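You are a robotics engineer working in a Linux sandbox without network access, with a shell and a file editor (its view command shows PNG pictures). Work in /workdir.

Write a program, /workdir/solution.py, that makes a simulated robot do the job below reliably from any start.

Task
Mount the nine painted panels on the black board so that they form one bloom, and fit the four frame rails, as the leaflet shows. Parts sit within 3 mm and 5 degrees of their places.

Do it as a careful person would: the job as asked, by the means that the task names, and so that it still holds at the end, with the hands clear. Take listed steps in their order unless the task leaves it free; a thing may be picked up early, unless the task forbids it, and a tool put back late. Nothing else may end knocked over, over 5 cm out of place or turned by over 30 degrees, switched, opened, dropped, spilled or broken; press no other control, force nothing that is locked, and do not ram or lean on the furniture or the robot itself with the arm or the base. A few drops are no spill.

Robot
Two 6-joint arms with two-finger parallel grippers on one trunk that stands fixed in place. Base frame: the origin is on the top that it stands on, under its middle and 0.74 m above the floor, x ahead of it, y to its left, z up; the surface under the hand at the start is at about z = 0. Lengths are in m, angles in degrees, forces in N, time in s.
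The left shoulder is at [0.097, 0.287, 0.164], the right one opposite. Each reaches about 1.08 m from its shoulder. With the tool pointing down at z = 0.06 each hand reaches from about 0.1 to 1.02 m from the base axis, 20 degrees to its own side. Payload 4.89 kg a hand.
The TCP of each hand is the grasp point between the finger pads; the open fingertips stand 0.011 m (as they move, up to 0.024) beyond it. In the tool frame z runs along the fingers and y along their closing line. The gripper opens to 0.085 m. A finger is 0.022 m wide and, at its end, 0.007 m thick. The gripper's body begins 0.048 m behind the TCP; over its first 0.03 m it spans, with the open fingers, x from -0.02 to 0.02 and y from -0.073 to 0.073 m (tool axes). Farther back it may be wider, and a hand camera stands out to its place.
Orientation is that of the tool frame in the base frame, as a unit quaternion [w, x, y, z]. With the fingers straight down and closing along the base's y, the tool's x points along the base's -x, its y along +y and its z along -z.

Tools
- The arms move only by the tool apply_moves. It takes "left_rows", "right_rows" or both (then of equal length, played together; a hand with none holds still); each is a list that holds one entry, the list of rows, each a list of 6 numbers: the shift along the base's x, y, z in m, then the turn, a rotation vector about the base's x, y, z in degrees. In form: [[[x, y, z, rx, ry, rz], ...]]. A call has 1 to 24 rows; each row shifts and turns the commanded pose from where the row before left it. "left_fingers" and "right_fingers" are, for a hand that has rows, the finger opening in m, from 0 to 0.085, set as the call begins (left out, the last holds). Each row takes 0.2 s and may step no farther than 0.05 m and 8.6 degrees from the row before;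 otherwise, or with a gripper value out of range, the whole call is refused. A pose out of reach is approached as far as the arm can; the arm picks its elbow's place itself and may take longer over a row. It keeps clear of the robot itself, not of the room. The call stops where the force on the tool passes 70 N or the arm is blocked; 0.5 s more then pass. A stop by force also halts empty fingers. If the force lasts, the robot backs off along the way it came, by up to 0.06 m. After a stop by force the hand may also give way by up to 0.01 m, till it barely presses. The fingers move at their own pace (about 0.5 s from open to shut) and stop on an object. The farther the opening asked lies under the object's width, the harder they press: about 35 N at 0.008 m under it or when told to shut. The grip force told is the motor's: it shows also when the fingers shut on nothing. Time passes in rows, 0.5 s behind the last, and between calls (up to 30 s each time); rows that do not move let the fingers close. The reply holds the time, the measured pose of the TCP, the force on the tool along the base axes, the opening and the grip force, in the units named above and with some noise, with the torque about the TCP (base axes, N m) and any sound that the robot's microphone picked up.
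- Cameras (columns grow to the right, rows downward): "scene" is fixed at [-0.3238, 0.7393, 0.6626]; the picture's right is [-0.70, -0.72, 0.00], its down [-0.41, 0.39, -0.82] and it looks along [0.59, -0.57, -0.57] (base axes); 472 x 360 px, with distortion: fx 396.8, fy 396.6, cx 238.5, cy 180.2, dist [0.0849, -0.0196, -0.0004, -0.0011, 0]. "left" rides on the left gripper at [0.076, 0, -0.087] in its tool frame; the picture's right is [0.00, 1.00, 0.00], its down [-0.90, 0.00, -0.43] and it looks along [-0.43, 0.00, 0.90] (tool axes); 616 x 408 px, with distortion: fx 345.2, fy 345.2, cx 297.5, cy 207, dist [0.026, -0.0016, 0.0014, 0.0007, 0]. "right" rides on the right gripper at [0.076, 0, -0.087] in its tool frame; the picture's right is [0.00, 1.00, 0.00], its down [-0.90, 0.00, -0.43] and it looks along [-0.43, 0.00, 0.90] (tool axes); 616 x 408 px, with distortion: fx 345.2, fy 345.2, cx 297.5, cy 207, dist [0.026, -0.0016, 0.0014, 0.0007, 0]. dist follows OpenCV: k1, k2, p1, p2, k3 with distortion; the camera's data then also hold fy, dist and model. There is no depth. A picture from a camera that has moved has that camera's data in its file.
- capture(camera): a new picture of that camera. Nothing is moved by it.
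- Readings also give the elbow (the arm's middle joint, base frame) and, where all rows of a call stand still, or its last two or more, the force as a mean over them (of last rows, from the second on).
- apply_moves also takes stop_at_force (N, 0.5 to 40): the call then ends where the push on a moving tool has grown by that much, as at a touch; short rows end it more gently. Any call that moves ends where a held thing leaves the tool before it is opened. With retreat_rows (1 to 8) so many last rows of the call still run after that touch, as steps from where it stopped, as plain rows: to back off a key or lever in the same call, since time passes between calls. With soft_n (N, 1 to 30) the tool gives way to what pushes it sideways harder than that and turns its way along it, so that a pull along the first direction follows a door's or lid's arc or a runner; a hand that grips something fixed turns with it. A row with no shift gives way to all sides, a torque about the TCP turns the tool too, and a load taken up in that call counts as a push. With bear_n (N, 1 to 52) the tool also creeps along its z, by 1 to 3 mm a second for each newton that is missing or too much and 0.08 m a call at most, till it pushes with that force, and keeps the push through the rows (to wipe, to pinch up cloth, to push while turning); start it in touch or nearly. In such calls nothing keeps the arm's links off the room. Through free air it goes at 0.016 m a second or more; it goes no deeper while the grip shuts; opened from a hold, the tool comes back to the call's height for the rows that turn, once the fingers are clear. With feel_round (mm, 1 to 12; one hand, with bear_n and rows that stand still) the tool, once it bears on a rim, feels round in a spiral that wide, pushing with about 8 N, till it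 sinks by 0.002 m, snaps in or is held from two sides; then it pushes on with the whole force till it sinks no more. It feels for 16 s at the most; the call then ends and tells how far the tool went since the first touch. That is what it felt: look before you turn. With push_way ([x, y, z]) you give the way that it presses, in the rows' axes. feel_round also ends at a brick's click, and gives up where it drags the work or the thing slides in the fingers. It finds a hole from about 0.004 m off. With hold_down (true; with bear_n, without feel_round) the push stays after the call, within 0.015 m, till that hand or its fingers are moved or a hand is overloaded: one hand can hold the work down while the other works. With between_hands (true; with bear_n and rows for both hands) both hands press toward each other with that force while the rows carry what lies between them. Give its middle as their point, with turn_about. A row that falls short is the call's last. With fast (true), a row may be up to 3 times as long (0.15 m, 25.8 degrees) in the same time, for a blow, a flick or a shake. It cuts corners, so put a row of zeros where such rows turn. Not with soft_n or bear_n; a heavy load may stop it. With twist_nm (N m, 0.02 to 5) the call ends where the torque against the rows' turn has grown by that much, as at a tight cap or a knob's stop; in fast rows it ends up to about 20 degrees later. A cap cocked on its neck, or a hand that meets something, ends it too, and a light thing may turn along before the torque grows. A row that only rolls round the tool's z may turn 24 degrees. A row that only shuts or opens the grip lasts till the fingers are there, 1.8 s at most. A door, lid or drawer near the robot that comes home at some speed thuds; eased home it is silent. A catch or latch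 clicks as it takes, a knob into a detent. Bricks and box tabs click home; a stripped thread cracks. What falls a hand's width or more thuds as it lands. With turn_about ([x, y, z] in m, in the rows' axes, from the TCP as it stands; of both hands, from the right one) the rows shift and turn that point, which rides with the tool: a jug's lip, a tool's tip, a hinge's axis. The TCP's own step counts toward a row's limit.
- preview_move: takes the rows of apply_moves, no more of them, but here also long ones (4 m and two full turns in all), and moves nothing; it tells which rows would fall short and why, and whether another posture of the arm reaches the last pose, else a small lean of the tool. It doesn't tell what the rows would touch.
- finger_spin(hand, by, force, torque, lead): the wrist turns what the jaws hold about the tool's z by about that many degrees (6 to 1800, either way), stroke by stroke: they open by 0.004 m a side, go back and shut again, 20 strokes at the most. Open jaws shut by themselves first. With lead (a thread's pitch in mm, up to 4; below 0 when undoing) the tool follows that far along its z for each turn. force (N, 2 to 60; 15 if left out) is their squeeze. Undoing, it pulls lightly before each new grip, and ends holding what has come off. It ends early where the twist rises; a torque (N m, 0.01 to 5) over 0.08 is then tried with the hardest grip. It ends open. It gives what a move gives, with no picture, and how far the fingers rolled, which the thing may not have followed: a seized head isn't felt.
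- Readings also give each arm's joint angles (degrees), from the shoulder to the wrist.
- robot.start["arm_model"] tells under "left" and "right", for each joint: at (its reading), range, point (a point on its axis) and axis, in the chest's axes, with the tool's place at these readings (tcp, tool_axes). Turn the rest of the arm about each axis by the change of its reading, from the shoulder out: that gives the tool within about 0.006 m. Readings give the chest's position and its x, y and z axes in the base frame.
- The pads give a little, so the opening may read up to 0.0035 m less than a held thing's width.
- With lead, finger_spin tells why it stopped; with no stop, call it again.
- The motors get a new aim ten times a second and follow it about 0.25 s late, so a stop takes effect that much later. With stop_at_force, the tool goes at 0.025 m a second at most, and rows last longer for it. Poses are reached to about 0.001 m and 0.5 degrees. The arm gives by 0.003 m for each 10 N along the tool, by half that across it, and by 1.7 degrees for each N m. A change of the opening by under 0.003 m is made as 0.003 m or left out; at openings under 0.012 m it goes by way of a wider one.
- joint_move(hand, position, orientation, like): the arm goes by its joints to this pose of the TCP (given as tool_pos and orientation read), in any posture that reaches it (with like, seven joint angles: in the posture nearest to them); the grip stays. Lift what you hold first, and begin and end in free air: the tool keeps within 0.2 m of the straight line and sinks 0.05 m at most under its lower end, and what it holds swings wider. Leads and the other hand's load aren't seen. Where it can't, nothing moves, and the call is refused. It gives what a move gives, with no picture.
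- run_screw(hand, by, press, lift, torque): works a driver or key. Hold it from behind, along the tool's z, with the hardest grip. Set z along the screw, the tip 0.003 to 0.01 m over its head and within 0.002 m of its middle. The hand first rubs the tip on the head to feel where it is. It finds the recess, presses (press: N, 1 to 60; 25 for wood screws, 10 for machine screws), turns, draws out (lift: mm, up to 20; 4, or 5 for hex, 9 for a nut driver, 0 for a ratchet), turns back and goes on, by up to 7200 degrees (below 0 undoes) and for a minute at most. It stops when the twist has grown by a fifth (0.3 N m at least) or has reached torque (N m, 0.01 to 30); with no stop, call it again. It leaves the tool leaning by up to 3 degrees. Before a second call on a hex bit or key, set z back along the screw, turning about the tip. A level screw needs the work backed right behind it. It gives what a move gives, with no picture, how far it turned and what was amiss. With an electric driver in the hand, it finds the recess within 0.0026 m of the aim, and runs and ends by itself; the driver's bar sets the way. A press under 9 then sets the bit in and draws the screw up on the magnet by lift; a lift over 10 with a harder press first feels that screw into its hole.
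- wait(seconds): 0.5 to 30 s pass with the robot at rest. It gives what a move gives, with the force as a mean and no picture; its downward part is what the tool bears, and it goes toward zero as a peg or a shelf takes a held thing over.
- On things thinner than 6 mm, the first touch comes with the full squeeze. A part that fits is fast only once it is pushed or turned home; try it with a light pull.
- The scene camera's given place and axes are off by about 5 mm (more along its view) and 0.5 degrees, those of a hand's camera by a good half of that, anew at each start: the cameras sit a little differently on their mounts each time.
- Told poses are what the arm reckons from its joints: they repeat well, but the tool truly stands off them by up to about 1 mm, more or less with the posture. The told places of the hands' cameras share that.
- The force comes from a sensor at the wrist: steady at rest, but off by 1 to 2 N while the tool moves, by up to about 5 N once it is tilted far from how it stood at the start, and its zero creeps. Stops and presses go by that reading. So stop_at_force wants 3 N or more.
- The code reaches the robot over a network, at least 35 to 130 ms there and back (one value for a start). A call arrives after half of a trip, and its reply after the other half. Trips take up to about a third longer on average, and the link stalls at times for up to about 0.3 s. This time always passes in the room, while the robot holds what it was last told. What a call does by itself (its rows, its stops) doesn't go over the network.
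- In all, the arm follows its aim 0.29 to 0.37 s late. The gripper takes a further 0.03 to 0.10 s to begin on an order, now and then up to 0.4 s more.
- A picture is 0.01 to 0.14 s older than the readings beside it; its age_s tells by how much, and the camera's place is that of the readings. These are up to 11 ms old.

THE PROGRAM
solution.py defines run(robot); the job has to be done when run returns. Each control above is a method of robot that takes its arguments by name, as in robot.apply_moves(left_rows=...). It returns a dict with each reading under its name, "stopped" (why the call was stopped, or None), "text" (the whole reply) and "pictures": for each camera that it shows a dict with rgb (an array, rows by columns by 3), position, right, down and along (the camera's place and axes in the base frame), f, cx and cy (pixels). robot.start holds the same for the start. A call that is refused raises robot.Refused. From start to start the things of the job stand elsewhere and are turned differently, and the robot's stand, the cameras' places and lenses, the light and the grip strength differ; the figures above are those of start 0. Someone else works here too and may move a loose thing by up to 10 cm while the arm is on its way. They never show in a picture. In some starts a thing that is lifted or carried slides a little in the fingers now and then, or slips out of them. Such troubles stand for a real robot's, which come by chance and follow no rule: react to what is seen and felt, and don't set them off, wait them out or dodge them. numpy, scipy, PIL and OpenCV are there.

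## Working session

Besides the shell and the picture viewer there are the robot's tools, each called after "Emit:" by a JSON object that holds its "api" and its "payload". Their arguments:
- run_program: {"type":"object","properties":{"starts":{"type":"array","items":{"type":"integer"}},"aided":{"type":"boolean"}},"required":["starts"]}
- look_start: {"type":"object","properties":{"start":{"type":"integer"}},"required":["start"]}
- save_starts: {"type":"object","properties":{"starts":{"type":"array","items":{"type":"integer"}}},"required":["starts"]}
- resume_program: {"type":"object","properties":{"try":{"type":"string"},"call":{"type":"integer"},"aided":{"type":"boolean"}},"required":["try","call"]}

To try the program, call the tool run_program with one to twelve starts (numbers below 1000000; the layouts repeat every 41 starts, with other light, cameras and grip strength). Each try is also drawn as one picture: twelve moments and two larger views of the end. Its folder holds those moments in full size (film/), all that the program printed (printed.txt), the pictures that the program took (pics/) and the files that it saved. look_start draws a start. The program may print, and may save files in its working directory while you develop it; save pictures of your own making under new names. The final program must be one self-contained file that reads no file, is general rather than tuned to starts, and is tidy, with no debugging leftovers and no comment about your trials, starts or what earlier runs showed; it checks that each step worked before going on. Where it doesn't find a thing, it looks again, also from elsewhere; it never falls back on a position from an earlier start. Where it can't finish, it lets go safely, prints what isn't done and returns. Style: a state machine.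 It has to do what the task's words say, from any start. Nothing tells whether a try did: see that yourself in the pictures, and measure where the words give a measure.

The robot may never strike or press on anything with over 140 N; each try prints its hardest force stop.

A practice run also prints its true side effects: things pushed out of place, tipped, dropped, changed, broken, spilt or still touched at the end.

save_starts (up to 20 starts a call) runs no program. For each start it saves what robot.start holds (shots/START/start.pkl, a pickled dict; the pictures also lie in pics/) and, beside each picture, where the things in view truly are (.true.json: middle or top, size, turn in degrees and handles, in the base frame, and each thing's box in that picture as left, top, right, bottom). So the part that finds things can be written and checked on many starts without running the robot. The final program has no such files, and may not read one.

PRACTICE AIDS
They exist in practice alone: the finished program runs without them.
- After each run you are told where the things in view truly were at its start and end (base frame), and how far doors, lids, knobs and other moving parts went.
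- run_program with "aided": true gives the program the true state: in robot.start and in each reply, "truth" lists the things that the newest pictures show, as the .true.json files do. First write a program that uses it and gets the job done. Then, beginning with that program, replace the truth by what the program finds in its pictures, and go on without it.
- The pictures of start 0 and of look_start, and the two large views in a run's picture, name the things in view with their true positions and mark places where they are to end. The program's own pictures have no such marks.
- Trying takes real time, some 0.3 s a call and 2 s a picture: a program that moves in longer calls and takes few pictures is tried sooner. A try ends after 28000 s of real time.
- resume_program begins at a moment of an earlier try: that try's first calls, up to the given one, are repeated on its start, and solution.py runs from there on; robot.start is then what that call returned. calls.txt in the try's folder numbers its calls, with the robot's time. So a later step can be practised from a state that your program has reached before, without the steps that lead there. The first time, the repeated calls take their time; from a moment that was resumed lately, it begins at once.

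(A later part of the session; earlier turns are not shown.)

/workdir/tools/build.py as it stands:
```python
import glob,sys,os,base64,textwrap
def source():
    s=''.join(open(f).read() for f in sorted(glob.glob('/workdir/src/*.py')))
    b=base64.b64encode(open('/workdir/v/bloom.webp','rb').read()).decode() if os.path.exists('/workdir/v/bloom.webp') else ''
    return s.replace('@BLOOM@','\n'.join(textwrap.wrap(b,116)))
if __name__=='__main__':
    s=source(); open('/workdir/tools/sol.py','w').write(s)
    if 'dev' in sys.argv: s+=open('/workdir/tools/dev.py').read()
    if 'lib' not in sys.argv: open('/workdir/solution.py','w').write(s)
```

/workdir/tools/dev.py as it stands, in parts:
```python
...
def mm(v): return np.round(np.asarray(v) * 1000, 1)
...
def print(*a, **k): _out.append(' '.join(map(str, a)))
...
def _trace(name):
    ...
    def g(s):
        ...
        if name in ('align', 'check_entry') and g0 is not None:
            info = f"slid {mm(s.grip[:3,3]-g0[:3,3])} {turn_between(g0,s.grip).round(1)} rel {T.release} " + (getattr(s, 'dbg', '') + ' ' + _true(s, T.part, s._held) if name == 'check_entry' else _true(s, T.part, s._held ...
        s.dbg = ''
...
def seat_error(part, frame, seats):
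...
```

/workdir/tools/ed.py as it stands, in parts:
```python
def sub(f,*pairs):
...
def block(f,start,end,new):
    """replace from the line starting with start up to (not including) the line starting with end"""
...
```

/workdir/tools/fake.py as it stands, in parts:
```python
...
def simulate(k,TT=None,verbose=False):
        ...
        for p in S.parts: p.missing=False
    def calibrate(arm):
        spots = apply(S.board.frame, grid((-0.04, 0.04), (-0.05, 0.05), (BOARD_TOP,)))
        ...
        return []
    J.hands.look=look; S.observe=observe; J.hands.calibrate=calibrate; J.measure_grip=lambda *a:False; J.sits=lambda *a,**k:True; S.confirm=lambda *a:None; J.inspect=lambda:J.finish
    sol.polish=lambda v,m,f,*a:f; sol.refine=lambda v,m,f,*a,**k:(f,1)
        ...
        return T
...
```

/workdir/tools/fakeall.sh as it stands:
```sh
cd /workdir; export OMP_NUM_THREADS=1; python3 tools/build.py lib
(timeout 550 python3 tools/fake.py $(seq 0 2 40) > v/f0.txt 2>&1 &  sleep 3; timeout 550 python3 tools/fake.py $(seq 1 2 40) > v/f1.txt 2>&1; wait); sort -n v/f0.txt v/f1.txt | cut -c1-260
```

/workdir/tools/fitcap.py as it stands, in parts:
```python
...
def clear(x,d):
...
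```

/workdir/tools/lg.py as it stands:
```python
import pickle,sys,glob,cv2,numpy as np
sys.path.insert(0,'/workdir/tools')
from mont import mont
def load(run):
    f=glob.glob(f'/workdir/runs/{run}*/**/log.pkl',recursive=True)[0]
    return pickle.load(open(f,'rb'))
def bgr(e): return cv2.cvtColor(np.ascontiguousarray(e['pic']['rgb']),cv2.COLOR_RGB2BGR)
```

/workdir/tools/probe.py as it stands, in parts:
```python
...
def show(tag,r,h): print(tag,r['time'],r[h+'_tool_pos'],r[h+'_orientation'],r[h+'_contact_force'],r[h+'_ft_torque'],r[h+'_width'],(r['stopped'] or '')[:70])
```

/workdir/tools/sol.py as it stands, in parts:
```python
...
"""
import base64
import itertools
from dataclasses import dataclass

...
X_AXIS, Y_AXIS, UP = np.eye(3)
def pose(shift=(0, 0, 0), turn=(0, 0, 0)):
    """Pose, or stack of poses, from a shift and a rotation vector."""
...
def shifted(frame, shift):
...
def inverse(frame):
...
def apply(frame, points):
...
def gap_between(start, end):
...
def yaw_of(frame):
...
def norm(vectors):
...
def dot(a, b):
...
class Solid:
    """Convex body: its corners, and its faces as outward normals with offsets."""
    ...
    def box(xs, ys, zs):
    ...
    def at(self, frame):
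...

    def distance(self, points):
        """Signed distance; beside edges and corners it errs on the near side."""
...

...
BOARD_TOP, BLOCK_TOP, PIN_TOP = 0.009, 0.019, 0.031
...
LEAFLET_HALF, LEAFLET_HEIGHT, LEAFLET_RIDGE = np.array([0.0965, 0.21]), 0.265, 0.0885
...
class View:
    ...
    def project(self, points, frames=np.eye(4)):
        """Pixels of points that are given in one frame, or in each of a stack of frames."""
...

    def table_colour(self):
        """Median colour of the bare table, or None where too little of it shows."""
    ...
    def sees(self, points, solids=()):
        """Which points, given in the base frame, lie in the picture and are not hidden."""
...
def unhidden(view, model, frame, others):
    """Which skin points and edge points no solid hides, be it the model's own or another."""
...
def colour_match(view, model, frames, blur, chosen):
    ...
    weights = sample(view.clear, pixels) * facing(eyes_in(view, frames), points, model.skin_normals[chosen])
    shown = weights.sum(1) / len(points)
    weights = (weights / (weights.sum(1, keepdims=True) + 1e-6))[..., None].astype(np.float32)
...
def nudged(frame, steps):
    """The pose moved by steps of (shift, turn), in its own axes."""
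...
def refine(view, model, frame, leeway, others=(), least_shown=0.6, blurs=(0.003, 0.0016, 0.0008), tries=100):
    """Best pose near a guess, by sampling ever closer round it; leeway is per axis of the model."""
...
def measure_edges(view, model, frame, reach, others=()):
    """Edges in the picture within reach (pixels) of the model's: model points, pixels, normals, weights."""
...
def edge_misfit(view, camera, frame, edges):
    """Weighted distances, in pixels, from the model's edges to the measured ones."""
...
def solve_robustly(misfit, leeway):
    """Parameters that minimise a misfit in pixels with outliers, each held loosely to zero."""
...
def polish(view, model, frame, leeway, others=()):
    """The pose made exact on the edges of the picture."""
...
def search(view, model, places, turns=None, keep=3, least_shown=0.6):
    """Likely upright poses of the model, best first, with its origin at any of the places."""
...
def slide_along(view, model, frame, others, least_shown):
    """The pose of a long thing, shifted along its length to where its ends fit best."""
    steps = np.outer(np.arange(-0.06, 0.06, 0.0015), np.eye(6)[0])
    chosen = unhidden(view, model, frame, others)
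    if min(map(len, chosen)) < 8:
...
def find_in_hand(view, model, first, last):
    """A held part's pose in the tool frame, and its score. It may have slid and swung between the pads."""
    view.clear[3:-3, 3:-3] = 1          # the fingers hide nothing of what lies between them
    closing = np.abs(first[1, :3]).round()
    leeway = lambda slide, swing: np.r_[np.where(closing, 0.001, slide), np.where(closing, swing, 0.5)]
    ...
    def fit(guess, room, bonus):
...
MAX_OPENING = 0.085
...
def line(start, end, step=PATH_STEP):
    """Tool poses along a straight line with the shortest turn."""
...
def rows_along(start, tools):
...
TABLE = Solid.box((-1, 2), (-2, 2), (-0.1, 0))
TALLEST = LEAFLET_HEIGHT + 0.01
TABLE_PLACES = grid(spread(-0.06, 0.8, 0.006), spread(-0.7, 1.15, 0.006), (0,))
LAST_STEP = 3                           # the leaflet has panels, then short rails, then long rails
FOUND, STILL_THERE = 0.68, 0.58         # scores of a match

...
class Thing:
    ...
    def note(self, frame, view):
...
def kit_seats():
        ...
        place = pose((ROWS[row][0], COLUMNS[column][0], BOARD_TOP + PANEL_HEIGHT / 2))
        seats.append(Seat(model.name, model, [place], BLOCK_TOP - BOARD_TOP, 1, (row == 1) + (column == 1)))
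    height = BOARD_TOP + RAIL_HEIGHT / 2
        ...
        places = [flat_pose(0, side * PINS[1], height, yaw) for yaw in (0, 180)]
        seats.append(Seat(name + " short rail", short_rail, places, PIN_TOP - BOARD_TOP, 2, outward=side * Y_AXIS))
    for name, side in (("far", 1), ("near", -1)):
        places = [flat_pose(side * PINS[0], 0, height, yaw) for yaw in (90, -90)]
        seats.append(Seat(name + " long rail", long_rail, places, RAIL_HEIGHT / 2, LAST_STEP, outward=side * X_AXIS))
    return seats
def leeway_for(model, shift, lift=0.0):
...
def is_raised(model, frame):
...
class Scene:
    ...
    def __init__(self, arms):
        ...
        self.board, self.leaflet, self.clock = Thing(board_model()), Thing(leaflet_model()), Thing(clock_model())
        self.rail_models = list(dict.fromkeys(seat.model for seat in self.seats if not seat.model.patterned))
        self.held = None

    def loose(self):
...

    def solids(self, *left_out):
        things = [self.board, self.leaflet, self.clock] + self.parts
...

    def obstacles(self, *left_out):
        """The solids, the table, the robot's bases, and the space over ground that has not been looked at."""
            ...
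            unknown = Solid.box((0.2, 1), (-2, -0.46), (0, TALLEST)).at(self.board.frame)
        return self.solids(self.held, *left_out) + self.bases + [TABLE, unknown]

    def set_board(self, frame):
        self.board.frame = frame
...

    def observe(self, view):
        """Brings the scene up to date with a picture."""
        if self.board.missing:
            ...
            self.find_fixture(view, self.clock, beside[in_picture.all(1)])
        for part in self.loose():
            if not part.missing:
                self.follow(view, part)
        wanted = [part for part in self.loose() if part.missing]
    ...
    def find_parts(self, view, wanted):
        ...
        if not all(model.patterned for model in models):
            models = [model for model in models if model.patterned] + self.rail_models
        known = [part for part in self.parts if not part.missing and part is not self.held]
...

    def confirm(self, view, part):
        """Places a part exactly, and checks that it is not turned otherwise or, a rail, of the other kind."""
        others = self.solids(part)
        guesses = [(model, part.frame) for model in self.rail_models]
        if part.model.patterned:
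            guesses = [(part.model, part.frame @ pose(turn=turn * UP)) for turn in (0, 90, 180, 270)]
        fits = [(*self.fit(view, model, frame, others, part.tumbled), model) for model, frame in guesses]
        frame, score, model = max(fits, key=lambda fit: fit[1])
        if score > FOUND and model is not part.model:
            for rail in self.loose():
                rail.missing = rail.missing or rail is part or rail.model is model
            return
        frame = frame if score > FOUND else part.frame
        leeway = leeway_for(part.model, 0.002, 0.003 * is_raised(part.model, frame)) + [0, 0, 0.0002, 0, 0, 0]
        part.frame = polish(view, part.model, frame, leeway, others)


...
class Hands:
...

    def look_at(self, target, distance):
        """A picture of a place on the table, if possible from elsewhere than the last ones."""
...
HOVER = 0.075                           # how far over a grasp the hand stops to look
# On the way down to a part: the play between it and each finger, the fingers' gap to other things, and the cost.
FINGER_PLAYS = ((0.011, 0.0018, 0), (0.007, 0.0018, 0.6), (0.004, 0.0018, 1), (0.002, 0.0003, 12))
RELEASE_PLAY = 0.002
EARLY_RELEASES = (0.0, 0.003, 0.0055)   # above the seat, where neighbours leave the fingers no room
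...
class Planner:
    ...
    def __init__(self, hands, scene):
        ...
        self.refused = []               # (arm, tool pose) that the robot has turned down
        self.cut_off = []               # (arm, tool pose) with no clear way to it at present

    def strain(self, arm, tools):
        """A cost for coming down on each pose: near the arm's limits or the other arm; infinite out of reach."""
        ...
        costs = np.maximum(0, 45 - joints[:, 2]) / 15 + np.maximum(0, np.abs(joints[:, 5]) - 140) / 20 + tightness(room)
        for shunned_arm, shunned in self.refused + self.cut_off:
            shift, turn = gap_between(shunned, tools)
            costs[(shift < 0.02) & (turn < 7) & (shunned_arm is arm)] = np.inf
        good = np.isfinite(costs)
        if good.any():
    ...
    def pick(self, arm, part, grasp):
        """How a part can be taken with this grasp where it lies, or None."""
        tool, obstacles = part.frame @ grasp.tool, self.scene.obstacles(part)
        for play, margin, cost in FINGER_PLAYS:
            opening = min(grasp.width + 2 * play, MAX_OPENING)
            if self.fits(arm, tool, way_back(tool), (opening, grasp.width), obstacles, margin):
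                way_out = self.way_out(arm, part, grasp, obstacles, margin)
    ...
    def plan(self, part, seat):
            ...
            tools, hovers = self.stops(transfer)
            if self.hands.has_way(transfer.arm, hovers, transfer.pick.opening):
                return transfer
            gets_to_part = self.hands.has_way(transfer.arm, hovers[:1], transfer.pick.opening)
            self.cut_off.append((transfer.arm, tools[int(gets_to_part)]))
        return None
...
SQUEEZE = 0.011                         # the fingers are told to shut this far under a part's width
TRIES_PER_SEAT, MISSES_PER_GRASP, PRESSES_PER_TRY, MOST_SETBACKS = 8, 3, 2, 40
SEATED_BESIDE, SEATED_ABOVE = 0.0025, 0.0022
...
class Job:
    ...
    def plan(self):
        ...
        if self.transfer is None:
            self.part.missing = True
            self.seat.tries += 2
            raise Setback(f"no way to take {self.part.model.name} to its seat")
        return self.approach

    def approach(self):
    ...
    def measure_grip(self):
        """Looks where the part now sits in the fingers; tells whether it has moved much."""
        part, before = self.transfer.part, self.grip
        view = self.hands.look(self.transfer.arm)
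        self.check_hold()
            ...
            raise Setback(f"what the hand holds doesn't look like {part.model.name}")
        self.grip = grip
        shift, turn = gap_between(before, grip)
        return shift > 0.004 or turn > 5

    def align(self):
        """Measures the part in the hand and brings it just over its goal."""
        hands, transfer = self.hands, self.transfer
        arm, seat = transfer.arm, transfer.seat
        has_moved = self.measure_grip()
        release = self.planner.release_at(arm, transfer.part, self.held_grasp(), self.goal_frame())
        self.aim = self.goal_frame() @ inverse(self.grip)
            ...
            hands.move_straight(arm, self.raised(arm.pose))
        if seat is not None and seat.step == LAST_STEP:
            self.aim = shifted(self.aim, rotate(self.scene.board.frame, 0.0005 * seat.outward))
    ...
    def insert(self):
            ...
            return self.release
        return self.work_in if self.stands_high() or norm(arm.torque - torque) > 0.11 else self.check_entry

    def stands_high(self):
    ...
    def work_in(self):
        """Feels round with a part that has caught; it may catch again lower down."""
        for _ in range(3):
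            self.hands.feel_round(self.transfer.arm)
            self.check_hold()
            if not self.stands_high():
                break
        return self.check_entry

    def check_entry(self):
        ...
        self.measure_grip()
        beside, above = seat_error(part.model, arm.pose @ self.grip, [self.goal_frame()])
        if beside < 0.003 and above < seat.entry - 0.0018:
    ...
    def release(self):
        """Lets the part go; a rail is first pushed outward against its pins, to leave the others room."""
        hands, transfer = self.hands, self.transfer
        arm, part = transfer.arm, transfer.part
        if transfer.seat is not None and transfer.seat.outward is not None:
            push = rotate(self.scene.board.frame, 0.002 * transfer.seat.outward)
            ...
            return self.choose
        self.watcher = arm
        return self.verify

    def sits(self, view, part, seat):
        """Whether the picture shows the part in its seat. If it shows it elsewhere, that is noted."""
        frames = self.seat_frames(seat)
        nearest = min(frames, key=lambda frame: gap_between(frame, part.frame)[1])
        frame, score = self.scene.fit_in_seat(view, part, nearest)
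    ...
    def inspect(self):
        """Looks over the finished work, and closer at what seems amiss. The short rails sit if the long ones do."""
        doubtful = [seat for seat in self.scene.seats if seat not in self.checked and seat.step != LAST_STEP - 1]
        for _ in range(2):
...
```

```bash
cd /workdir/tools && cat > x.py <<'EOF'
from t import *
V=runviews('020_start8',range(451,545)); show=[]
for v in V.values():
    TT=tthings(v.truth); fs=[f for m,f in TT if m is LONG and f[1,3]<.2]
    if not fs: continue
    f=fs[0]; S=Scene([v.arm]); m=S.rail_models[1]
    others=[s.at(g) for mm,g in TT if g is not f for s in mm.solids]
    sh=v.sees(apply(f,LONG.skin_points),others).mean()
    if sh<.5: continue
    fr,sc=S.fit(v,m,f,others); raw=refine(v,m,f,leeway_for(m,.002),others,.85)[1]
    S.board.frame=v.arm.board; places=S.likely_places(v,m,.003,600); G=search(v,m,places,None,8,.85)
    print(v.n,'shown %.2f raw %.2f fit %.2f'%(sh,raw,sc),((fr-f)[:2,3]*1000).round(),'guesses',[(g-f)[:2,3].round(3).tolist() for g in G if abs((g-f)[1,3])<.02]); show.append(v)
sheet(show[:9],lambda v:[(m,f) for m,f in tthings(v.truth) if m is LONG],cols=3,scale=.9)
EOF
python3 x.py
```

```text
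463 shown 0.62 raw 0.85 fit 0.84 [ 1. -0.] guesses [[0.07, 0.001], [0.088, 0.001], [0.046, 0.001], [0.07, 0.001], [0.106, 0.001], [0.004, 0.013]]
467 shown 0.62 raw 0.82 fit 0.82 [ 2. -1.] guesses []
529 shown 0.61 raw 0.89 fit 0.89 [ 1. -1.] guesses [[0.076, 0.001], [0.094, 0.001], [0.052, 0.001], [0.004, 0.013], [0.028, 0.001], [0.046, 0.001], [0.064, 0.007], [0.076, 0.007]]
539 shown 0.62 raw 0.86 fit 0.84 [1. 1.] guesses [[0.07, 0.001], [0.046, 0.001], [0.088, 0.001]]
543 shown 0.62 raw 0.87 fit 0.87 [-0. -1.] guesses []
```

View /workdir/v/a.png

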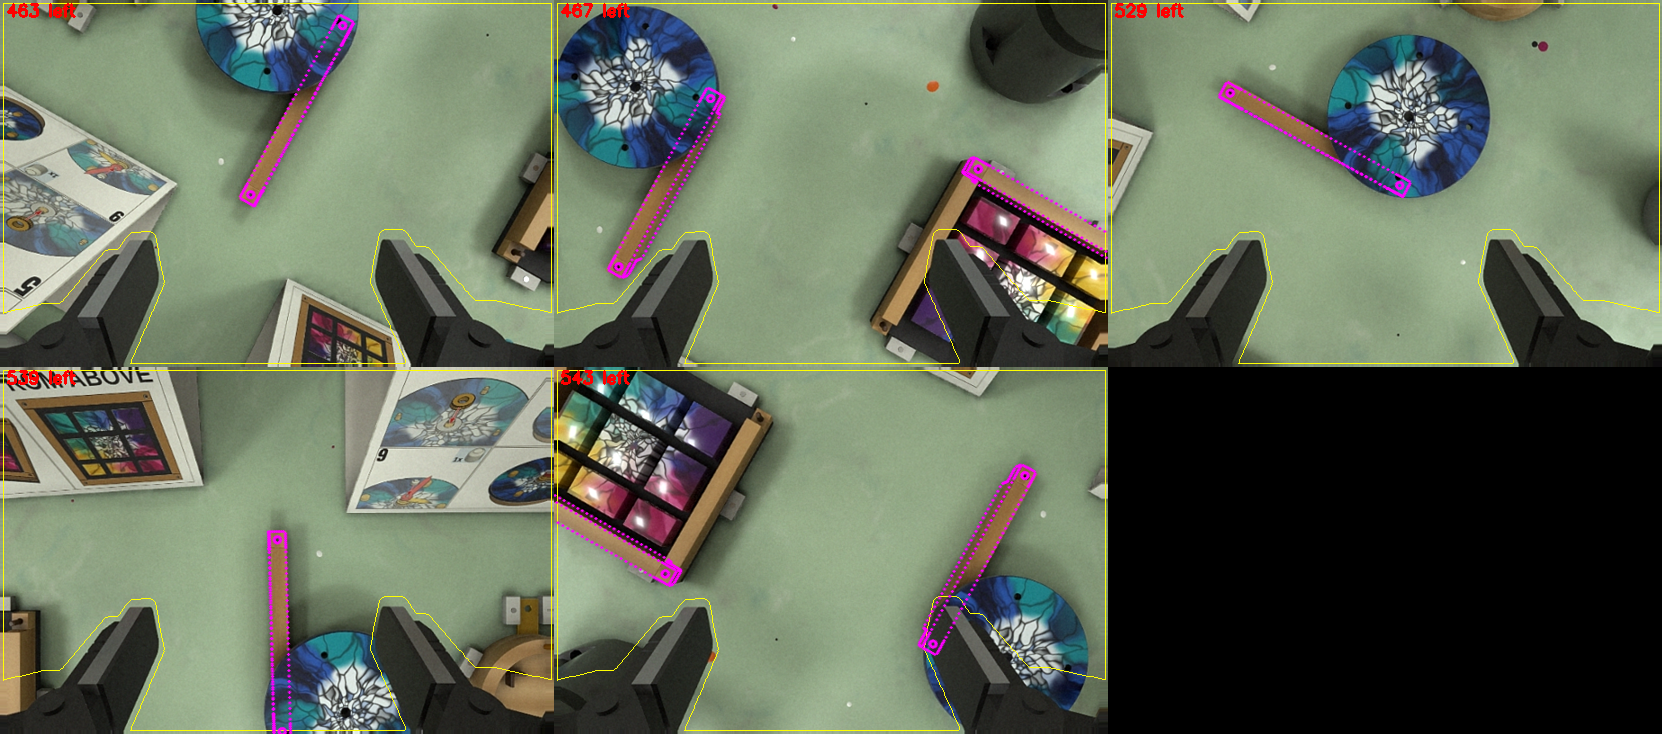

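```bash
cd /workdir/tools && cat > /tmp/e.py <<'EOF'
import sys; sys.path.insert(0,'/workdir/tools')
from ed import *
sub('a_','''    def distance(self, points):''','''    def grown(self, margin):
        return Solid(self.corners, self.normals, self.offsets - margin)

    def distance(self, points):''')
sub('c_','''    def table_colour(self):''','''    def cover(self, solid):
        """Lets what shows of this solid count next to nothing, since parts may lie under it."""
        if apply(inverse(self.frame), solid.corners)[:, 2].min() > 0.02:
            outline = cv2.convexHull(self.project(solid.corners)).round().astype(np.int32)
            self.clear = np.minimum(self.clear, cv2.fillConvexPoly(np.ones_like(self.clear), outline, 0.02))

    def table_colour(self):''',
'shown = weights.sum(1) / len(points)','shown = (weights > 0.01).mean(1)',
"steps = np.outer(np.arange(-0.06, 0.06, 0.0015), np.eye(6)[0])\n    chosen = unhidden(view, model, frame, others)","steps = np.outer(np.arange(-0.06, 0.06, 0.0015), np.eye(6)[0])\n    chosen = unhidden(view, model, frame, others)")
sub('e_','''        for part in self.loose():
            if not part.missing:
                self.follow(view, part)''','''        if not self.clock.missing:
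            view.cover(self.clock.solids()[0])
        for part in self.loose():
            if not part.missing:
                self.follow(view, part)''',
'''    def obstacles(self, *left_out):''','''    def obstacles(self, *left_out, berth=LEAFLET_BERTH):''',
'''        return self.solids(self.held, *left_out) + self.bases + [TABLE, unknown]
''','''        leaflet = [solid.grown(berth) for solid in self.leaflet.solids()]
        return self.solids(self.held, self.leaflet, *left_out) + leaflet + self.bases + [TABLE, unknown]
''',
'''TALLEST = LEAFLET_HEIGHT + 0.01
''','''TALLEST, LEAFLET_BERTH = LEAFLET_HEIGHT + 0.01, 0.014
''',
'''    def observe(self, view):
        """Brings''','''    def place_board(self, view, hiding=()):
        """Measures where the board has slid to in its cleats, on its own edges and those of the parts on it."""
        things = [self.board] + [seat.part for seat in self.seats if seat.part is not None]
        usual, steps = view.arm.board, np.zeros(6)
        for reach in (4.0, 2.0):
            self.set_board(nudged(usual, steps))
            measured = [(inverse(self.board.frame) @ thing.frame,
                         measure_edges(view, thing.model, thing.frame, reach, self.solids(thing, self.held) + [*hiding]))
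                        for thing in things]
            misfit = lambda s: np.concatenate([edge_misfit(view, view.frame, nudged(usual, s) @ place, edges)
                                               for place, edges in measured])
            steps = solve_robustly(misfit, np.array([0.001, 0.001, 0.0005, 0, 0, 0.3]))
        self.set_board(nudged(usual, np.clip(steps, -BOARD_PLAY, BOARD_PLAY)))

    def observe(self, view):
        """Brings''',
'''FOUND, STILL_THERE =''','''BOARD_PLAY = np.array([0.0015, 0.0015, 0, 0, 0, 0.7])
FOUND, STILL_THERE =''',
)
block('e_','    def confirm(self, view, part):',None,'''    def confirm(self, view, part):
        """Places a part exactly, and checks that it is not turned otherwise or, a rail, clearly of the other kind."""
        others = self.solids(part)
        guesses = [(model, part.frame) for model in self.loose_rail_models()]
        if part.model.patterned:
            guesses = [(part.model, part.frame @ pose(turn=turn * UP)) for turn in (0, 90, 180, 270)]
        fits = [(*self.fit(view, model, frame, others, part.tumbled), model) for model, frame in guesses]
        frame, score, model = max(fits, key=lambda fit: fit[1] + 0.12 * (fit[2] is part.model))
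        if score > FOUND and model is not part.model:
            for rail in self.loose():
                rail.missing = rail.missing or rail is part or rail.model is model
            return
        frame = frame if score > FOUND else part.frame
        leeway = leeway_for(part.model, 0.002, 0.003 * is_raised(part.model, frame)) + [0, 0, 0.0002, 0, 0, 0]
        part.frame = polish(view, part.model, frame, leeway, others)
''')
sub('e_','''        self.rail_models = list(dict.fromkeys(seat.model for seat in self.seats if not seat.model.patterned))
''','',
'''    def solids(self, *left_out):''','''    def loose_rail_models(self):
        return list(dict.fromkeys(part.model for part in self.loose() if not part.model.patterned))

    def solids(self, *left_out):''',
'if model.patterned] + self.rail_models','if model.patterned] + self.loose_rail_models()')
EOF
python3 /tmp/e.py; cat > x.py <<'EOF'
from t import *
for run,rng,sel in (('020_start8',range(451,545),lambda m,f:m is LONG and f[1,3]<.2),('018_start24',range(330,520),lambda m,f:m is SHORT and f[1,3]<-.43)):
  V=runviews(run,rng)
  for v in V.values():
    TT=tthings(v.truth); fs=[f for m,f in TT if sel(m,f)]
    if not fs: continue
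    f=fs[0]; S=Scene([v.arm]); m0=[m for m,g in TT if g is f][0]
    others=[s.at(g) for mm,g in TT if g is not f for s in mm.solids]
    sh=v.sees(apply(f,m0.skin_points),others).mean()
    if sh<.4: continue
    S.board.note(v.arm.board,v); S.leaflet.note(shifted(v.arm.board,[.34,0,0]),v); S.clock.note(shifted(v.arm.board,[.005,-.46,0]),v)
    for p in S.parts[:9]: p.note(pose((5,5,0)),v)
    for m,g in TT:
        if 'rail' in m.name and g is not f: next(p for p in S.parts if p.model.name==m.name and p.missing).note(g,v)
    S.follow=lambda *a:None
    S.observe(v)
    print(v.n,'shown %.2f'%sh,[(p.model.name,((p.frame-f)[:2,3]*1000).round()) for p in S.parts[9:] if not p.missing and norm((p.frame-f)[:2,3])<.1 and not any(p.frame is g for m,g in TT)])
EOF
python3 x.py
```

```text
455 shown 0.40 []
463 shown 0.62 [('long rail', array([ 1., -1.]))]
467 shown 0.62 [('long rail', array([ 2., -2.]))]
475 shown 0.44 []
529 shown 0.61 [('long rail', array([ 0., -2.]))]
539 shown 0.62 [('long rail', array([ 1., -0.]))]
543 shown 0.62 [('long rail', array([-0., -2.]))]
349 shown 0.78 [('short rail', array([-0.,  1.]))]
352 shown 0.50 []
```

```bash
cd /workdir/tools && cat > /tmp/e.py <<'EOF'
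import sys; sys.path.insert(0,'/workdir/tools')
from ed import *
sub('a_','import base64\n','import base64\nimport copy\n')
sub('c_','''    view.clear[3:-3, 3:-3] = 1          # the fingers hide nothing of what lies between them
''','''    view = copy.copy(view)
    view.clear = np.pad(np.ones_like(view.clear[3:-3, 3:-3]), 3)        # the fingers hide nothing between them
''')
sub('e_','def place_board(self, view, hiding=()):','def place_board(self, view):',
'self.solids(thing, self.held) + [*hiding]))','self.solids(thing)))')
block('f_','    def look_at(self','    def calibrate','''    def look_at(self, target, distance, lengthwise=None):
        """A picture of a place, if possible from elsewhere than the last ones. A long thing is seen from its side."""
        options, earlier = [], np.array(self.viewed[-40:]).reshape(-1, 4, 4)
        slants = (0.0, 12.0, 25.5) if lengthwise is None else (25.5, 36.0)
        for arm in self.arms:
            for tool, slant in zip(*self.free_viewpoints(arm, target, distance * np.array([1, 1.2]), slants)):
                shift, turn = gap_between(arm.pose, tool)
                cost = slant / 25 + shift / 0.5 + turn / 200 + 4 * norm(tool[:3, 3] - target) / distance
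                cost += 8 * (arm.board is None)
                if lengthwise is not None:
                    cost += 10 * (1 - abs(tool[:3, 1] @ lengthwise))
                if len(earlier):
                    shifts, turns = gap_between(earlier, tool)
                    cost += 3 * np.exp(-shifts / 0.08 - turns / 90).sum()
                options.append((cost, arm, tool))
        return self.go_and_look([option[1:] for option in sorted(options, key=lambda option: option[0])])

''')
sub('g_','''# On the way down to a part: the play between it and each finger, the fingers' gap to other things, and the cost.
FINGER_PLAYS = ((0.011, 0.0018, 0), (0.007, 0.0018, 0.6), (0.004, 0.0018, 1), (0.002, 0.0003, 12))
''','''# On the way down to a part: the play at each finger, the hand's gap to things and to the leaflet, and the cost.
FINGER_PLAYS = ((0.011, 0.0018, LEAFLET_BERTH, 0), (0.007, 0.0018, LEAFLET_BERTH, 0.6),
                (0.004, 0.0018, LEAFLET_BERTH, 1), (0.002, 0.0003, 0.003, 12))
''',
'''        tool, obstacles = part.frame @ grasp.tool, self.scene.obstacles(part)
        for play, margin, cost in FINGER_PLAYS:
            opening = min(grasp.width + 2 * play, MAX_OPENING)
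''','''        tool, solids = part.frame @ grasp.tool, self.scene.surroundings(part)
        for play, margin, berth, cost in FINGER_PLAYS:
            opening = min(grasp.width + 2 * play, MAX_OPENING)
            obstacles = solids + self.scene.round_leaflet(berth)
''',
'''        self.cut_off = []               # (arm, tool pose) with no clear way to it at present
''','''        self.cut_off = []               # (arm, tool pose) with no clear way to it at present
        self.tried = []                 # (arm, tool pose) planned before: a second try is better made otherwise
''',
'''        for shunned_arm, shunned in self.refused + self.cut_off:
            shift, turn = gap_between(shunned, tools)
            costs[(shift < 0.02) & (turn < 7) & (shunned_arm is arm)] = np.inf
''','''        for penalty, entries in ((np.inf, self.refused + self.cut_off), (2, self.tried)):
            for shunned in (tool for its_arm, tool in entries if its_arm is arm):
                near = np.flatnonzero(norm(tools[:, :3, 3] - shunned[:3, 3]) < 0.02)
                costs[near[dot(tools[near, :3, :3], shunned[:3, :3]).sum(1) > 2.985]] += penalty
''',
'''transfer.pick.opening):
                return transfer
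''','''transfer.pick.opening):
                self.tried.append((transfer.arm, tools[0]))
                return transfer
''')
block('e_','    def obstacles(self','    def set_board','''    def surroundings(self, *left_out):
        """The solids but the leaflet, the table, the robot's bases, and the space that has not been looked at."""
        if self.leaflet.missing:
            unknown = Solid.box((-1, 2), (-2, 2), (0, TALLEST))
        else:
            unknown = Solid.box((0.2, 1), (-2, -0.46), (0, TALLEST)).at(self.board.frame)
        return self.solids(self.held, self.leaflet, *left_out) + self.bases + [TABLE, unknown]

    def round_leaflet(self, berth):
        return [solid.grown(berth) for solid in self.leaflet.solids()]

    def obstacles(self, *left_out):
        return self.surroundings(*left_out) + self.round_leaflet(LEAFLET_BERTH)

''')
sub('h_','= 8, 3, 2, 40','= 12, 3, 2, 40',
'''        """Looks where the part now sits in the fingers; tells whether it has moved much."""
        part, before = self.transfer.part, self.grip
''','''        """Looks where the part now sits in the fingers, and returns the picture."""
        part = self.transfer.part
''',
'''        self.grip = grip
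        shift, turn = gap_between(before, grip)
        return shift > 0.004 or turn > 5
''','''        self.grip, part.frame = grip, view.tool @ grip
        return view
''',
'''        """Measures the part in the hand and brings it just over its goal."""''','''        """Measures the part in the hand, and the board, and brings the part just over its goal."""''',
'''        arm, seat = transfer.arm, transfer.seat
        has_moved = self.measure_grip()
''','''        arm, seat, before = transfer.arm, transfer.seat, self.grip
        view = self.measure_grip()
        slide, swing = gap_between(before, self.grip)
        has_moved = slide > 0.004 or swing > 5
        if seat is not None:
            self.scene.place_board(view)
''',
'''        return self.work_in if self.stands_high() or norm(arm.torque - torque) > 0.11 else self.check_entry
''','''        is_twisted = norm(arm.torque - torque) > 0.11 and not self.transfer.part.model.patterned
        return self.work_in if self.stands_high() or is_twisted else self.check_entry
''',
'''        """Feels round with a part that has caught; it may catch again lower down."""
        for _ in range(3):
            self.hands.feel_round(self.transfer.arm)
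            self.check_hold()
            if not self.stands_high():
                break
''','''        """Feels round with a part that has caught. The ends of a rail may go in one after the other."""
        arm = self.transfer.arm
        for count in range(3):
            if count > 0:
                self.hands.play(arm, rows_along(arm.pose, line(arm.pose, at_height(self.aim, arm.pose[2, 3]))))
            self.hands.feel_round(arm)
            self.check_hold()
            if not self.stands_high() and (count > 0 or self.transfer.part.model.patterned):
                break
''',
'''seat_error(part.model, arm.pose @ self.grip, [self.goal_frame()])''','''seat_error(part.model, part.frame, [self.goal_frame()])''',
'a rail is first pushed outward against its pins, to leave the others room','a short rail is first pushed outward against its pins, to leave the long ones room',
'if transfer.seat is not None and transfer.seat.outward is not None:','if transfer.seat is not None and transfer.seat.step == SHORT_RAILS:',
'        self.watcher = arm\n','        self.watcher = arm if part.model.patterned else None\n',
'''        frames = self.seat_frames(seat)
        nearest''','''        if view.arm.board is not None:
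            self.scene.place_board(view)
        frames = self.seat_frames(seat)
        nearest''',
'''        part.missing = True
        for count in range(3):
            if self.watcher is None:
                view = self.hands.look_at(self.seat_frames(seat)[0][:3, 3], 0.17 + part.model.half[0])
''','''        frame, part.missing = self.seat_frames(seat)[0], True
        lengthwise = None if part.model.patterned else frame[:3, 0]
        for count in range(3):
            if self.watcher is None:
                view = self.hands.look_at(frame[:3, 3], 0.18 + part.model.half[0] / 2, lengthwise)
''',
'seat.step == LAST_STEP:','seat.step == LONG_RAILS:','seat.step != LAST_STEP - 1]','seat.step != SHORT_RAILS]')
sub('e_','LAST_STEP = 3                           # the leaflet has panels, then short rails, then long rails','PANELS, SHORT_RAILS, LONG_RAILS = range(3)      # the leaflet\'s steps',
'BLOCK_TOP - BOARD_TOP, 1, (row','BLOCK_TOP - BOARD_TOP, PANELS, (row','PIN_TOP - BOARD_TOP, 2, outward','PIN_TOP - BOARD_TOP, SHORT_RAILS, outward','RAIL_HEIGHT / 2, LAST_STEP,','RAIL_HEIGHT / 2, LONG_RAILS,')
sub('tools/fake.py','J.measure_grip=lambda *a:False;','J.measure_grip=lambda *a:setattr(J.transfer.part,"frame",J.transfer.arm.pose@J.grip); S.place_board=lambda v:None;')
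sub('tools/dev.py',"""            info = f"slid""","""            info = (f"B {mm(s.scene.board.frame[:2,3]-T.arm.board[:2,3])} {yaw_of(s.scene.board.frame)-yaw_of(T.arm.board):.2f} " if name == 'align' and T.arm.board is not None else '') + f"slid""")
EOF
python3 /tmp/e.py; cd ..; python3 tools/build.py dev; OMP_NUM_THREADS=1 python3 tools/fake.py 24 32 1
```

```text
24 [ 0.332 -0.07 ] 23s rows 1721 L7 R1 R9 L3t20 L4 L2 R6 L8 L5 Rs Rst20o50 Ll Rlt10 []
32 [ 0.282 -0.02 ] 7s rows 1646 L1 L7 L3 L9 L6 L8 L4t10 L2t30 L5 Rs Ls Rl Rlo25 []
1 [0.332 0.43 ] 12s rows 1550 calr5 L9t30~ L3 L7t10 L9t10 L1 L4 L6 L8t10 L2 L5 Lst10 Ls Ll Llt30o12 []
```

Emit:
{"api": "run_program", "payload": {"starts": [1,8,32,17,33,29], "aided": true}}

```text
start 1: the program ran to its end; ended at 792 s after 482 calls; force stops 0; side effects: none; picture: runs/021_start1/film.png
truly, at the start (base frame, m): painted panel middle [0.489, 0.815, 0.009], turned 11.0 degrees; painted panel middle [0.159, 0.746, 0.009], turned -135.0 degrees; painted panel middle [0.282, 0.6, 0.009], turned -144.0 degrees; painted panel middle [0.405, 0.619, 0.009], turned -176.0 degrees; painted panel middle [0.5, 0.439, 0.009], turned -98.0 degrees; painted panel middle [0.352, 0.709, 0.009], turned 73.0 degrees; painted panel middle [0.502, 0.628, 0.009], turned 34.0 degrees; painted panel middle [0.335, 0.806, 0.009], turned -4.0 degrees; painted panel middle [0.151, 0.539, 0.009], turned -125.0 degrees; short frame rail middle [0.339, 0.269, 0.011], turned 178.0 degrees; long frame rail middle [0.382, 0.215, 0.011], turned 6.0 degrees; short frame rail middle [0.451, 0.154, 0.011], turned 2.0 degrees; long frame rail middle [0.266, 0.071, 0.011], turned -10.0 degrees; poured clock face middle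 [0.337, -0.03, 0.034], turned -70.0 degrees; drying puck middle [0.337, -0.03, 0.015], turned -90.0 degrees; back board middle [0.332, 0.43, 0.016], turned -90.0 degrees
truly, at the end (base frame, m): painted panel middle [0.387, 0.495, 0.018], turned -90.0 degrees; painted panel middle [0.388, 0.435, 0.018], turned -90.0 degrees; painted panel middle [0.388, 0.371, 0.018], turned -90.0 degrees; painted panel middle [0.327, 0.495, 0.018], turned -90.0 degrees; painted panel middle [0.327, 0.435, 0.018], turned -90.0 degrees; painted panel middle [0.328, 0.37, 0.018], turned -90.0 degrees; painted panel middle [0.272, 0.495, 0.018], turned -91.0 degrees; painted panel middle [0.272, 0.435, 0.018], turned -90.0 degrees; painted panel middle [0.272, 0.37, 0.018], turned -88.0 degrees; short frame rail middle [0.333, 0.325, 0.02], turned -180.0 degrees; long frame rail middle [0.431, 0.431, 0.02], turned 90.0 degrees; short frame rail middle [0.332, 0.536, 0.02], turned 0.0 degrees; long frame rail middle [0.234, 0.43, 0.02], turned 90.0 degrees; back board middle [0.332, 0.43, 0.016], turned -90.0 degrees; framing leaflet middle [0.66, 0.515, 0.133], turned -87.0 degrees; clock movement middle [0.421, -0.414, 0.027], turned -8.0 degrees
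482 calls 791.8 s; misses 2 presses 0 | All panels and rails are seated.

start 8: the program ran to its end; ended at 669 s after 438 calls; force stops 0; side effects: none; picture: runs/021_start8/film.png
truly, at the start (base frame, m): painted panel middle [0.322, 0.789, 0.009], turned -98.0 degrees; painted panel middle [0.163, 0.562, 0.009], turned 11.0 degrees; painted panel middle [0.367, 0.906, 0.009], turned -113.0 degrees; painted panel middle [0.386, 0.982, 0.009], turned -122.0 degrees; painted panel middle [0.141, 0.773, 0.009], turned 58.0 degrees; painted panel middle [0.585, 0.761, 0.009], turned -6.0 degrees; painted panel middle [0.45, 0.722, 0.009], turned -25.0 degrees; painted panel middle [0.137, 0.935, 0.009], turned 87.0 degrees; painted panel middle [0.131, 0.688, 0.009], turned 40.0 degrees; short frame rail middle [0.29, 0.358, 0.011], turned 2.0 degrees; long frame rail middle [0.325, 0.314, 0.011], turned 1.0 degrees; short frame rail middle [0.405, 0.239, 0.011], turned 14.0 degrees; long frame rail middle [0.414, 0.137, 0.011], turned -179.0 degrees; poured clock face middle [0.337, 0.07, 0.034], turned -70.0 degrees; clock leaflet middle [0.646, -0.15, 0.133], turned -90.0 degrees; clock case middle [0.357, -0.15, 0.021], turned -90.0 degrees
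truly, at the end (base frame, m): painted panel middle [0.388, 0.595, 0.018], turned -90.0 degrees; painted panel middle [0.388, 0.535, 0.018], turned -90.0 degrees; painted panel middle [0.388, 0.47, 0.018], turned -90.0 degrees; painted panel middle [0.328, 0.595, 0.018], turned -90.0 degrees; painted panel middle [0.327, 0.535, 0.018], turned -90.0 degrees; painted panel middle [0.327, 0.47, 0.018], turned -90.0 degrees; painted panel middle [0.273, 0.595, 0.018], turned -91.0 degrees; painted panel middle [0.272, 0.536, 0.018], turned -90.0 degrees; painted panel middle [0.272, 0.471, 0.018], turned -90.0 degrees; short frame rail middle [0.332, 0.425, 0.02], turned 0.0 degrees; long frame rail middle [0.234, 0.53, 0.02], turned 90.0 degrees; short frame rail middle [0.333, 0.635, 0.02], turned 0.0 degrees; long frame rail middle [0.431, 0.529, 0.02], turned -90.0 degrees; back board middle [0.332, 0.53, 0.016], turned -90.0 degrees; framing leaflet middle [0.665, 0.439, 0.133], turned -87.0 degrees; peg board middle [0.283, -0.38, 0.01], turned -90.0 degrees
438 calls 669.0 s; misses 1 presses 0 | All panels and rails are seated.

start 32: the program ran to its end; ended at 749 s after 478 calls; force stops 0; side effects: none; picture: runs/021_start32/film.png
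truly, at the start (base frame, m): painted panel middle [0.221, 0.171, 0.009], turned 92.0 degrees; painted panel middle [0.215, 0.427, 0.009], turned -84.0 degrees; painted panel middle [0.296, 0.269, 0.009], turned -16.0 degrees; painted panel middle [0.307, 0.407, 0.009], turned 143.0 degrees; painted panel middle [0.534, 0.218, 0.009], turned 162.0 degrees; painted panel middle [0.106, 0.091, 0.009], turned 16.0 degrees; painted panel middle [0.313, 0.193, 0.009], turned 6.0 degrees; painted panel middle [0.013, 0.135, 0.009], turned 137.0 degrees; painted panel middle [0.403, 0.232, 0.009], turned 80.0 degrees; short frame rail middle [0.287, -0.206, 0.011], turned -10.0 degrees; long frame rail middle [0.087, -0.072, 0.011], turned -83.0 degrees; short frame rail middle [0.262, -0.317, 0.011], turned 4.0 degrees; long frame rail middle [0.297, -0.399, 0.011], turned -174.0 degrees; framing leaflet middle [0.576, -0.074, 0.133], turned -76.0 degrees; back board middle [0.282, -0.02, 0.016], turned -90.0 degrees
truly, at the end (base frame, m): painted panel middle [0.338, 0.044, 0.018], turned -89.0 degrees; painted panel middle [0.338, -0.016, 0.018], turned -90.0 degrees; painted panel middle [0.338, -0.081, 0.018], turned -90.0 degrees; painted panel middle [0.278, 0.044, 0.018], turned -90.0 degrees; painted panel middle [0.278, -0.016, 0.018], turned -90.0 degrees; painted panel middle [0.278, -0.081, 0.018], turned -90.0 degrees; painted panel middle [0.223, 0.044, 0.018], turned -90.0 degrees; painted panel middle [0.222, -0.016, 0.018], turned -90.0 degrees; painted panel middle [0.222, -0.081, 0.018], turned -89.0 degrees; short frame rail middle [0.282, -0.126, 0.02], turned 0.0 degrees; long frame rail middle [0.185, -0.021, 0.02], turned -90.0 degrees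; short frame rail middle [0.282, 0.084, 0.02], turned 0.0 degrees; long frame rail middle [0.381, -0.021, 0.02], turned -90.0 degrees; back board middle [0.283, -0.021, 0.016], turned -90.0 degrees; framing leaflet middle [0.576, -0.074, 0.133], turned -76.0 degrees
478 calls 749.0 s; misses 0 presses 0 | All panels and rails are seated.

start 17: the program ran to its end; ended at 796 s after 509 calls; force stops 0; side effects: none; picture: runs/021_start17/film.png
truly, at the start (base frame, m): painted panel middle [0.5, 0.545, 0.009], turned -152.0 degrees; painted panel middle [0.44, 0.612, 0.009], turned 2.0 degrees; painted panel middle [0.276, 0.699, 0.009], turned 170.0 degrees; painted panel middle [0.183, 0.888, 0.009], turned -53.0 degrees; painted panel middle [0.169, 0.592, 0.009], turned 157.0 degrees; painted panel middle [0.431, 0.718, 0.009], turned -175.0 degrees; painted panel middle [0.178, 0.715, 0.009], turned -26.0 degrees; painted panel middle [0.493, 0.83, 0.009], turned 14.0 degrees; painted panel middle [0.359, 0.761, 0.009], turned -141.0 degrees; short frame rail middle [0.327, 0.252, 0.011], turned 7.0 degrees; long frame rail middle [0.332, 0.203, 0.011], turned 0.0 degrees; short frame rail middle [0.386, 0.154, 0.011], turned -1.0 degrees; long frame rail middle [0.423, 0.109, 0.011], turned 179.0 degrees; poured clock face middle [0.337, -0.03, 0.034], turned -70.0 degrees; clock leaflet middle [0.646, -0.25, 0.133], turned -90.0 degrees
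truly, at the end (base frame, m): painted panel middle [0.387, 0.496, 0.018], turned -91.0 degrees; painted panel middle [0.387, 0.435, 0.018], turned -90.0 degrees; painted panel middle [0.387, 0.371, 0.018], turned -89.0 degrees; painted panel middle [0.326, 0.495, 0.018], turned -90.0 degrees; painted panel middle [0.326, 0.435, 0.018], turned -90.0 degrees; painted panel middle [0.327, 0.371, 0.018], turned -90.0 degrees; painted panel middle [0.271, 0.495, 0.018], turned -90.0 degrees; painted panel middle [0.271, 0.435, 0.018], turned -90.0 degrees; painted panel middle [0.272, 0.37, 0.018], turned -90.0 degrees; short frame rail middle [0.332, 0.325, 0.02], turned 0.0 degrees; long frame rail middle [0.233, 0.43, 0.02], turned -90.0 degrees; short frame rail middle [0.331, 0.536, 0.02], turned 0.0 degrees; long frame rail middle [0.43, 0.432, 0.02], turned 90.0 degrees; back board middle [0.332, 0.431, 0.016], turned -90.0 degrees; framing leaflet middle [0.647, 0.481, 0.133], turned -89.0 degrees; clock movement middle [0.421, -0.414, 0.027], turned -8.0 degrees
509 calls 795.5 s; misses 1 presses 0 | align: the left arm did not get through: stopped in row 3 (left hand): the held thing left / All panels and rails are seated.

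start 33: the program ran to its end; ended at 843 s after 505 calls; force stops 0; side effects: none; picture: runs/021_start33/film.png
truly, at the start (base frame, m): painted panel middle [0.251, 0.811, 0.009], turned 127.0 degrees; painted panel middle [0.386, 0.925, 0.009], turned 100.0 degrees; painted panel middle [0.064, 0.628, 0.009], turned -178.0 degrees; painted panel middle [0.389, 0.838, 0.009], turned -99.0 degrees; painted panel middle [0.538, 0.822, 0.009], turned -180.0 degrees; painted panel middle [0.406, 0.725, 0.009], turned 83.0 degrees; painted panel middle [0.095, 0.791, 0.009], turned 116.0 degrees; painted panel middle [0.135, 0.894, 0.009], turned -71.0 degrees; painted panel middle [0.493, 0.744, 0.009], turned 110.0 degrees; short frame rail middle [0.346, 0.366, 0.011], turned -164.0 degrees; long frame rail middle [0.267, 0.294, 0.011], turned -2.0 degrees; short frame rail middle [0.318, 0.22, 0.011], turned 2.0 degrees; poured clock face middle [0.337, 0.07, 0.034], turned -70.0 degrees; clock leaflet middle [0.646, -0.15, 0.133], turned -90.0 degrees; clock case middle [0.357, -0.15, 0.021], turned -90.0 degrees; clock movement middle [0.421, -0.314, 0.027], turned -8.0 degrees
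truly, at the end (base frame, m): painted panel middle [0.387, 0.595, 0.018], turned -90.0 degrees; painted panel middle [0.387, 0.535, 0.018], turned -90.0 degrees; painted panel middle [0.387, 0.47, 0.018], turned -90.0 degrees; painted panel middle [0.327, 0.595, 0.018], turned -90.0 degrees; painted panel middle [0.327, 0.535, 0.018], turned -90.0 degrees; painted panel middle [0.326, 0.47, 0.018], turned -90.0 degrees; painted panel middle [0.271, 0.595, 0.018], turned -91.0 degrees; painted panel middle [0.271, 0.535, 0.018], turned -90.0 degrees; painted panel middle [0.271, 0.47, 0.018], turned -90.0 degrees; short frame rail middle [0.331, 0.425, 0.02], turned 180.0 degrees; long frame rail middle [0.233, 0.53, 0.02], turned 90.0 degrees; short frame rail middle [0.331, 0.635, 0.02], turned 0.0 degrees; long frame rail middle [0.43, 0.53, 0.02], turned 90.0 degrees; back board middle [0.331, 0.53, 0.016], turned -90.0 degrees; framing leaflet middle [0.615, 0.454, 0.133], turned -96.0 degrees; peg board middle [0.283, -0.38, 0.01], turned -90.0 degrees
505 calls 842.9 s; misses 1 presses 0 | carry: the left arm did not get through: stopped in row 7 (left hand): the held thing left / grasp: the fingers did not close on panel 2 / lift: the left arm did not get through: stopped in row 5 (left hand): the held thing left  / work_in: short rail has left the fingers / All panels and rails are seated.

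start 29: the program ran to its end; ended at 663 s after 465 calls; force stops 0; side effects: none; picture: runs/021_start29/film.png
truly, at the start (base frame, m): painted panel middle [0.234, 0.587, 0.009], turned -133.0 degrees; painted panel middle [0.316, 0.344, 0.009], turned -37.0 degrees; painted panel middle [0.364, 0.559, 0.009], turned -147.0 degrees; painted panel middle [0.207, 0.307, 0.009], turned -178.0 degrees; painted panel middle [0.286, 0.442, 0.009], turned 13.0 degrees; painted panel middle [0.439, 0.304, 0.009], turned -83.0 degrees; painted panel middle [0.187, 0.443, 0.009], turned 64.0 degrees; painted panel middle [0.46, 0.474, 0.009], turned -45.0 degrees; short frame rail middle [0.129, 0.058, 0.011], turned -81.0 degrees; long frame rail middle [0.322, -0.088, 0.011], turned 9.0 degrees; short frame rail middle [0.28, -0.149, 0.011], turned 0.0 degrees; long frame rail middle [0.267, -0.188, 0.011], turned -2.0 degrees; framing leaflet middle [0.591, 0.195, 0.133], turned -94.0 degrees; back board middle [0.282, 0.13, 0.016], turned -90.0 degrees
truly, at the end (base frame, m): painted panel middle [0.336, 0.194, 0.018], turned -90.0 degrees; painted panel middle [0.336, 0.134, 0.018], turned -90.0 degrees; painted panel middle [0.337, 0.069, 0.018], turned -89.0 degrees; painted panel middle [0.276, 0.194, 0.018], turned -89.0 degrees; painted panel middle [0.276, 0.134, 0.018], turned -90.0 degrees; painted panel middle [0.276, 0.069, 0.018], turned -90.0 degrees; painted panel middle [0.22, 0.194, 0.018], turned -89.0 degrees; painted panel middle [0.221, 0.134, 0.018], turned -90.0 degrees; painted panel middle [0.221, 0.069, 0.018], turned -90.0 degrees; short frame rail middle [0.281, 0.024, 0.02], turned 0.0 degrees; long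 frame rail middle [0.38, 0.129, 0.02], turned 90.0 degrees; short frame rail middle [0.281, 0.234, 0.02], turned -180.0 degrees; long frame rail middle [0.183, 0.129, 0.02], turned 90.0 degrees; framing leaflet middle [0.591, 0.195, 0.133], turned -94.0 degrees; back board middle [0.281, 0.129, 0.016], turned -90.0 degrees
465 calls 663.2 s; misses 0 presses 0 | All panels and rails are seated.
```

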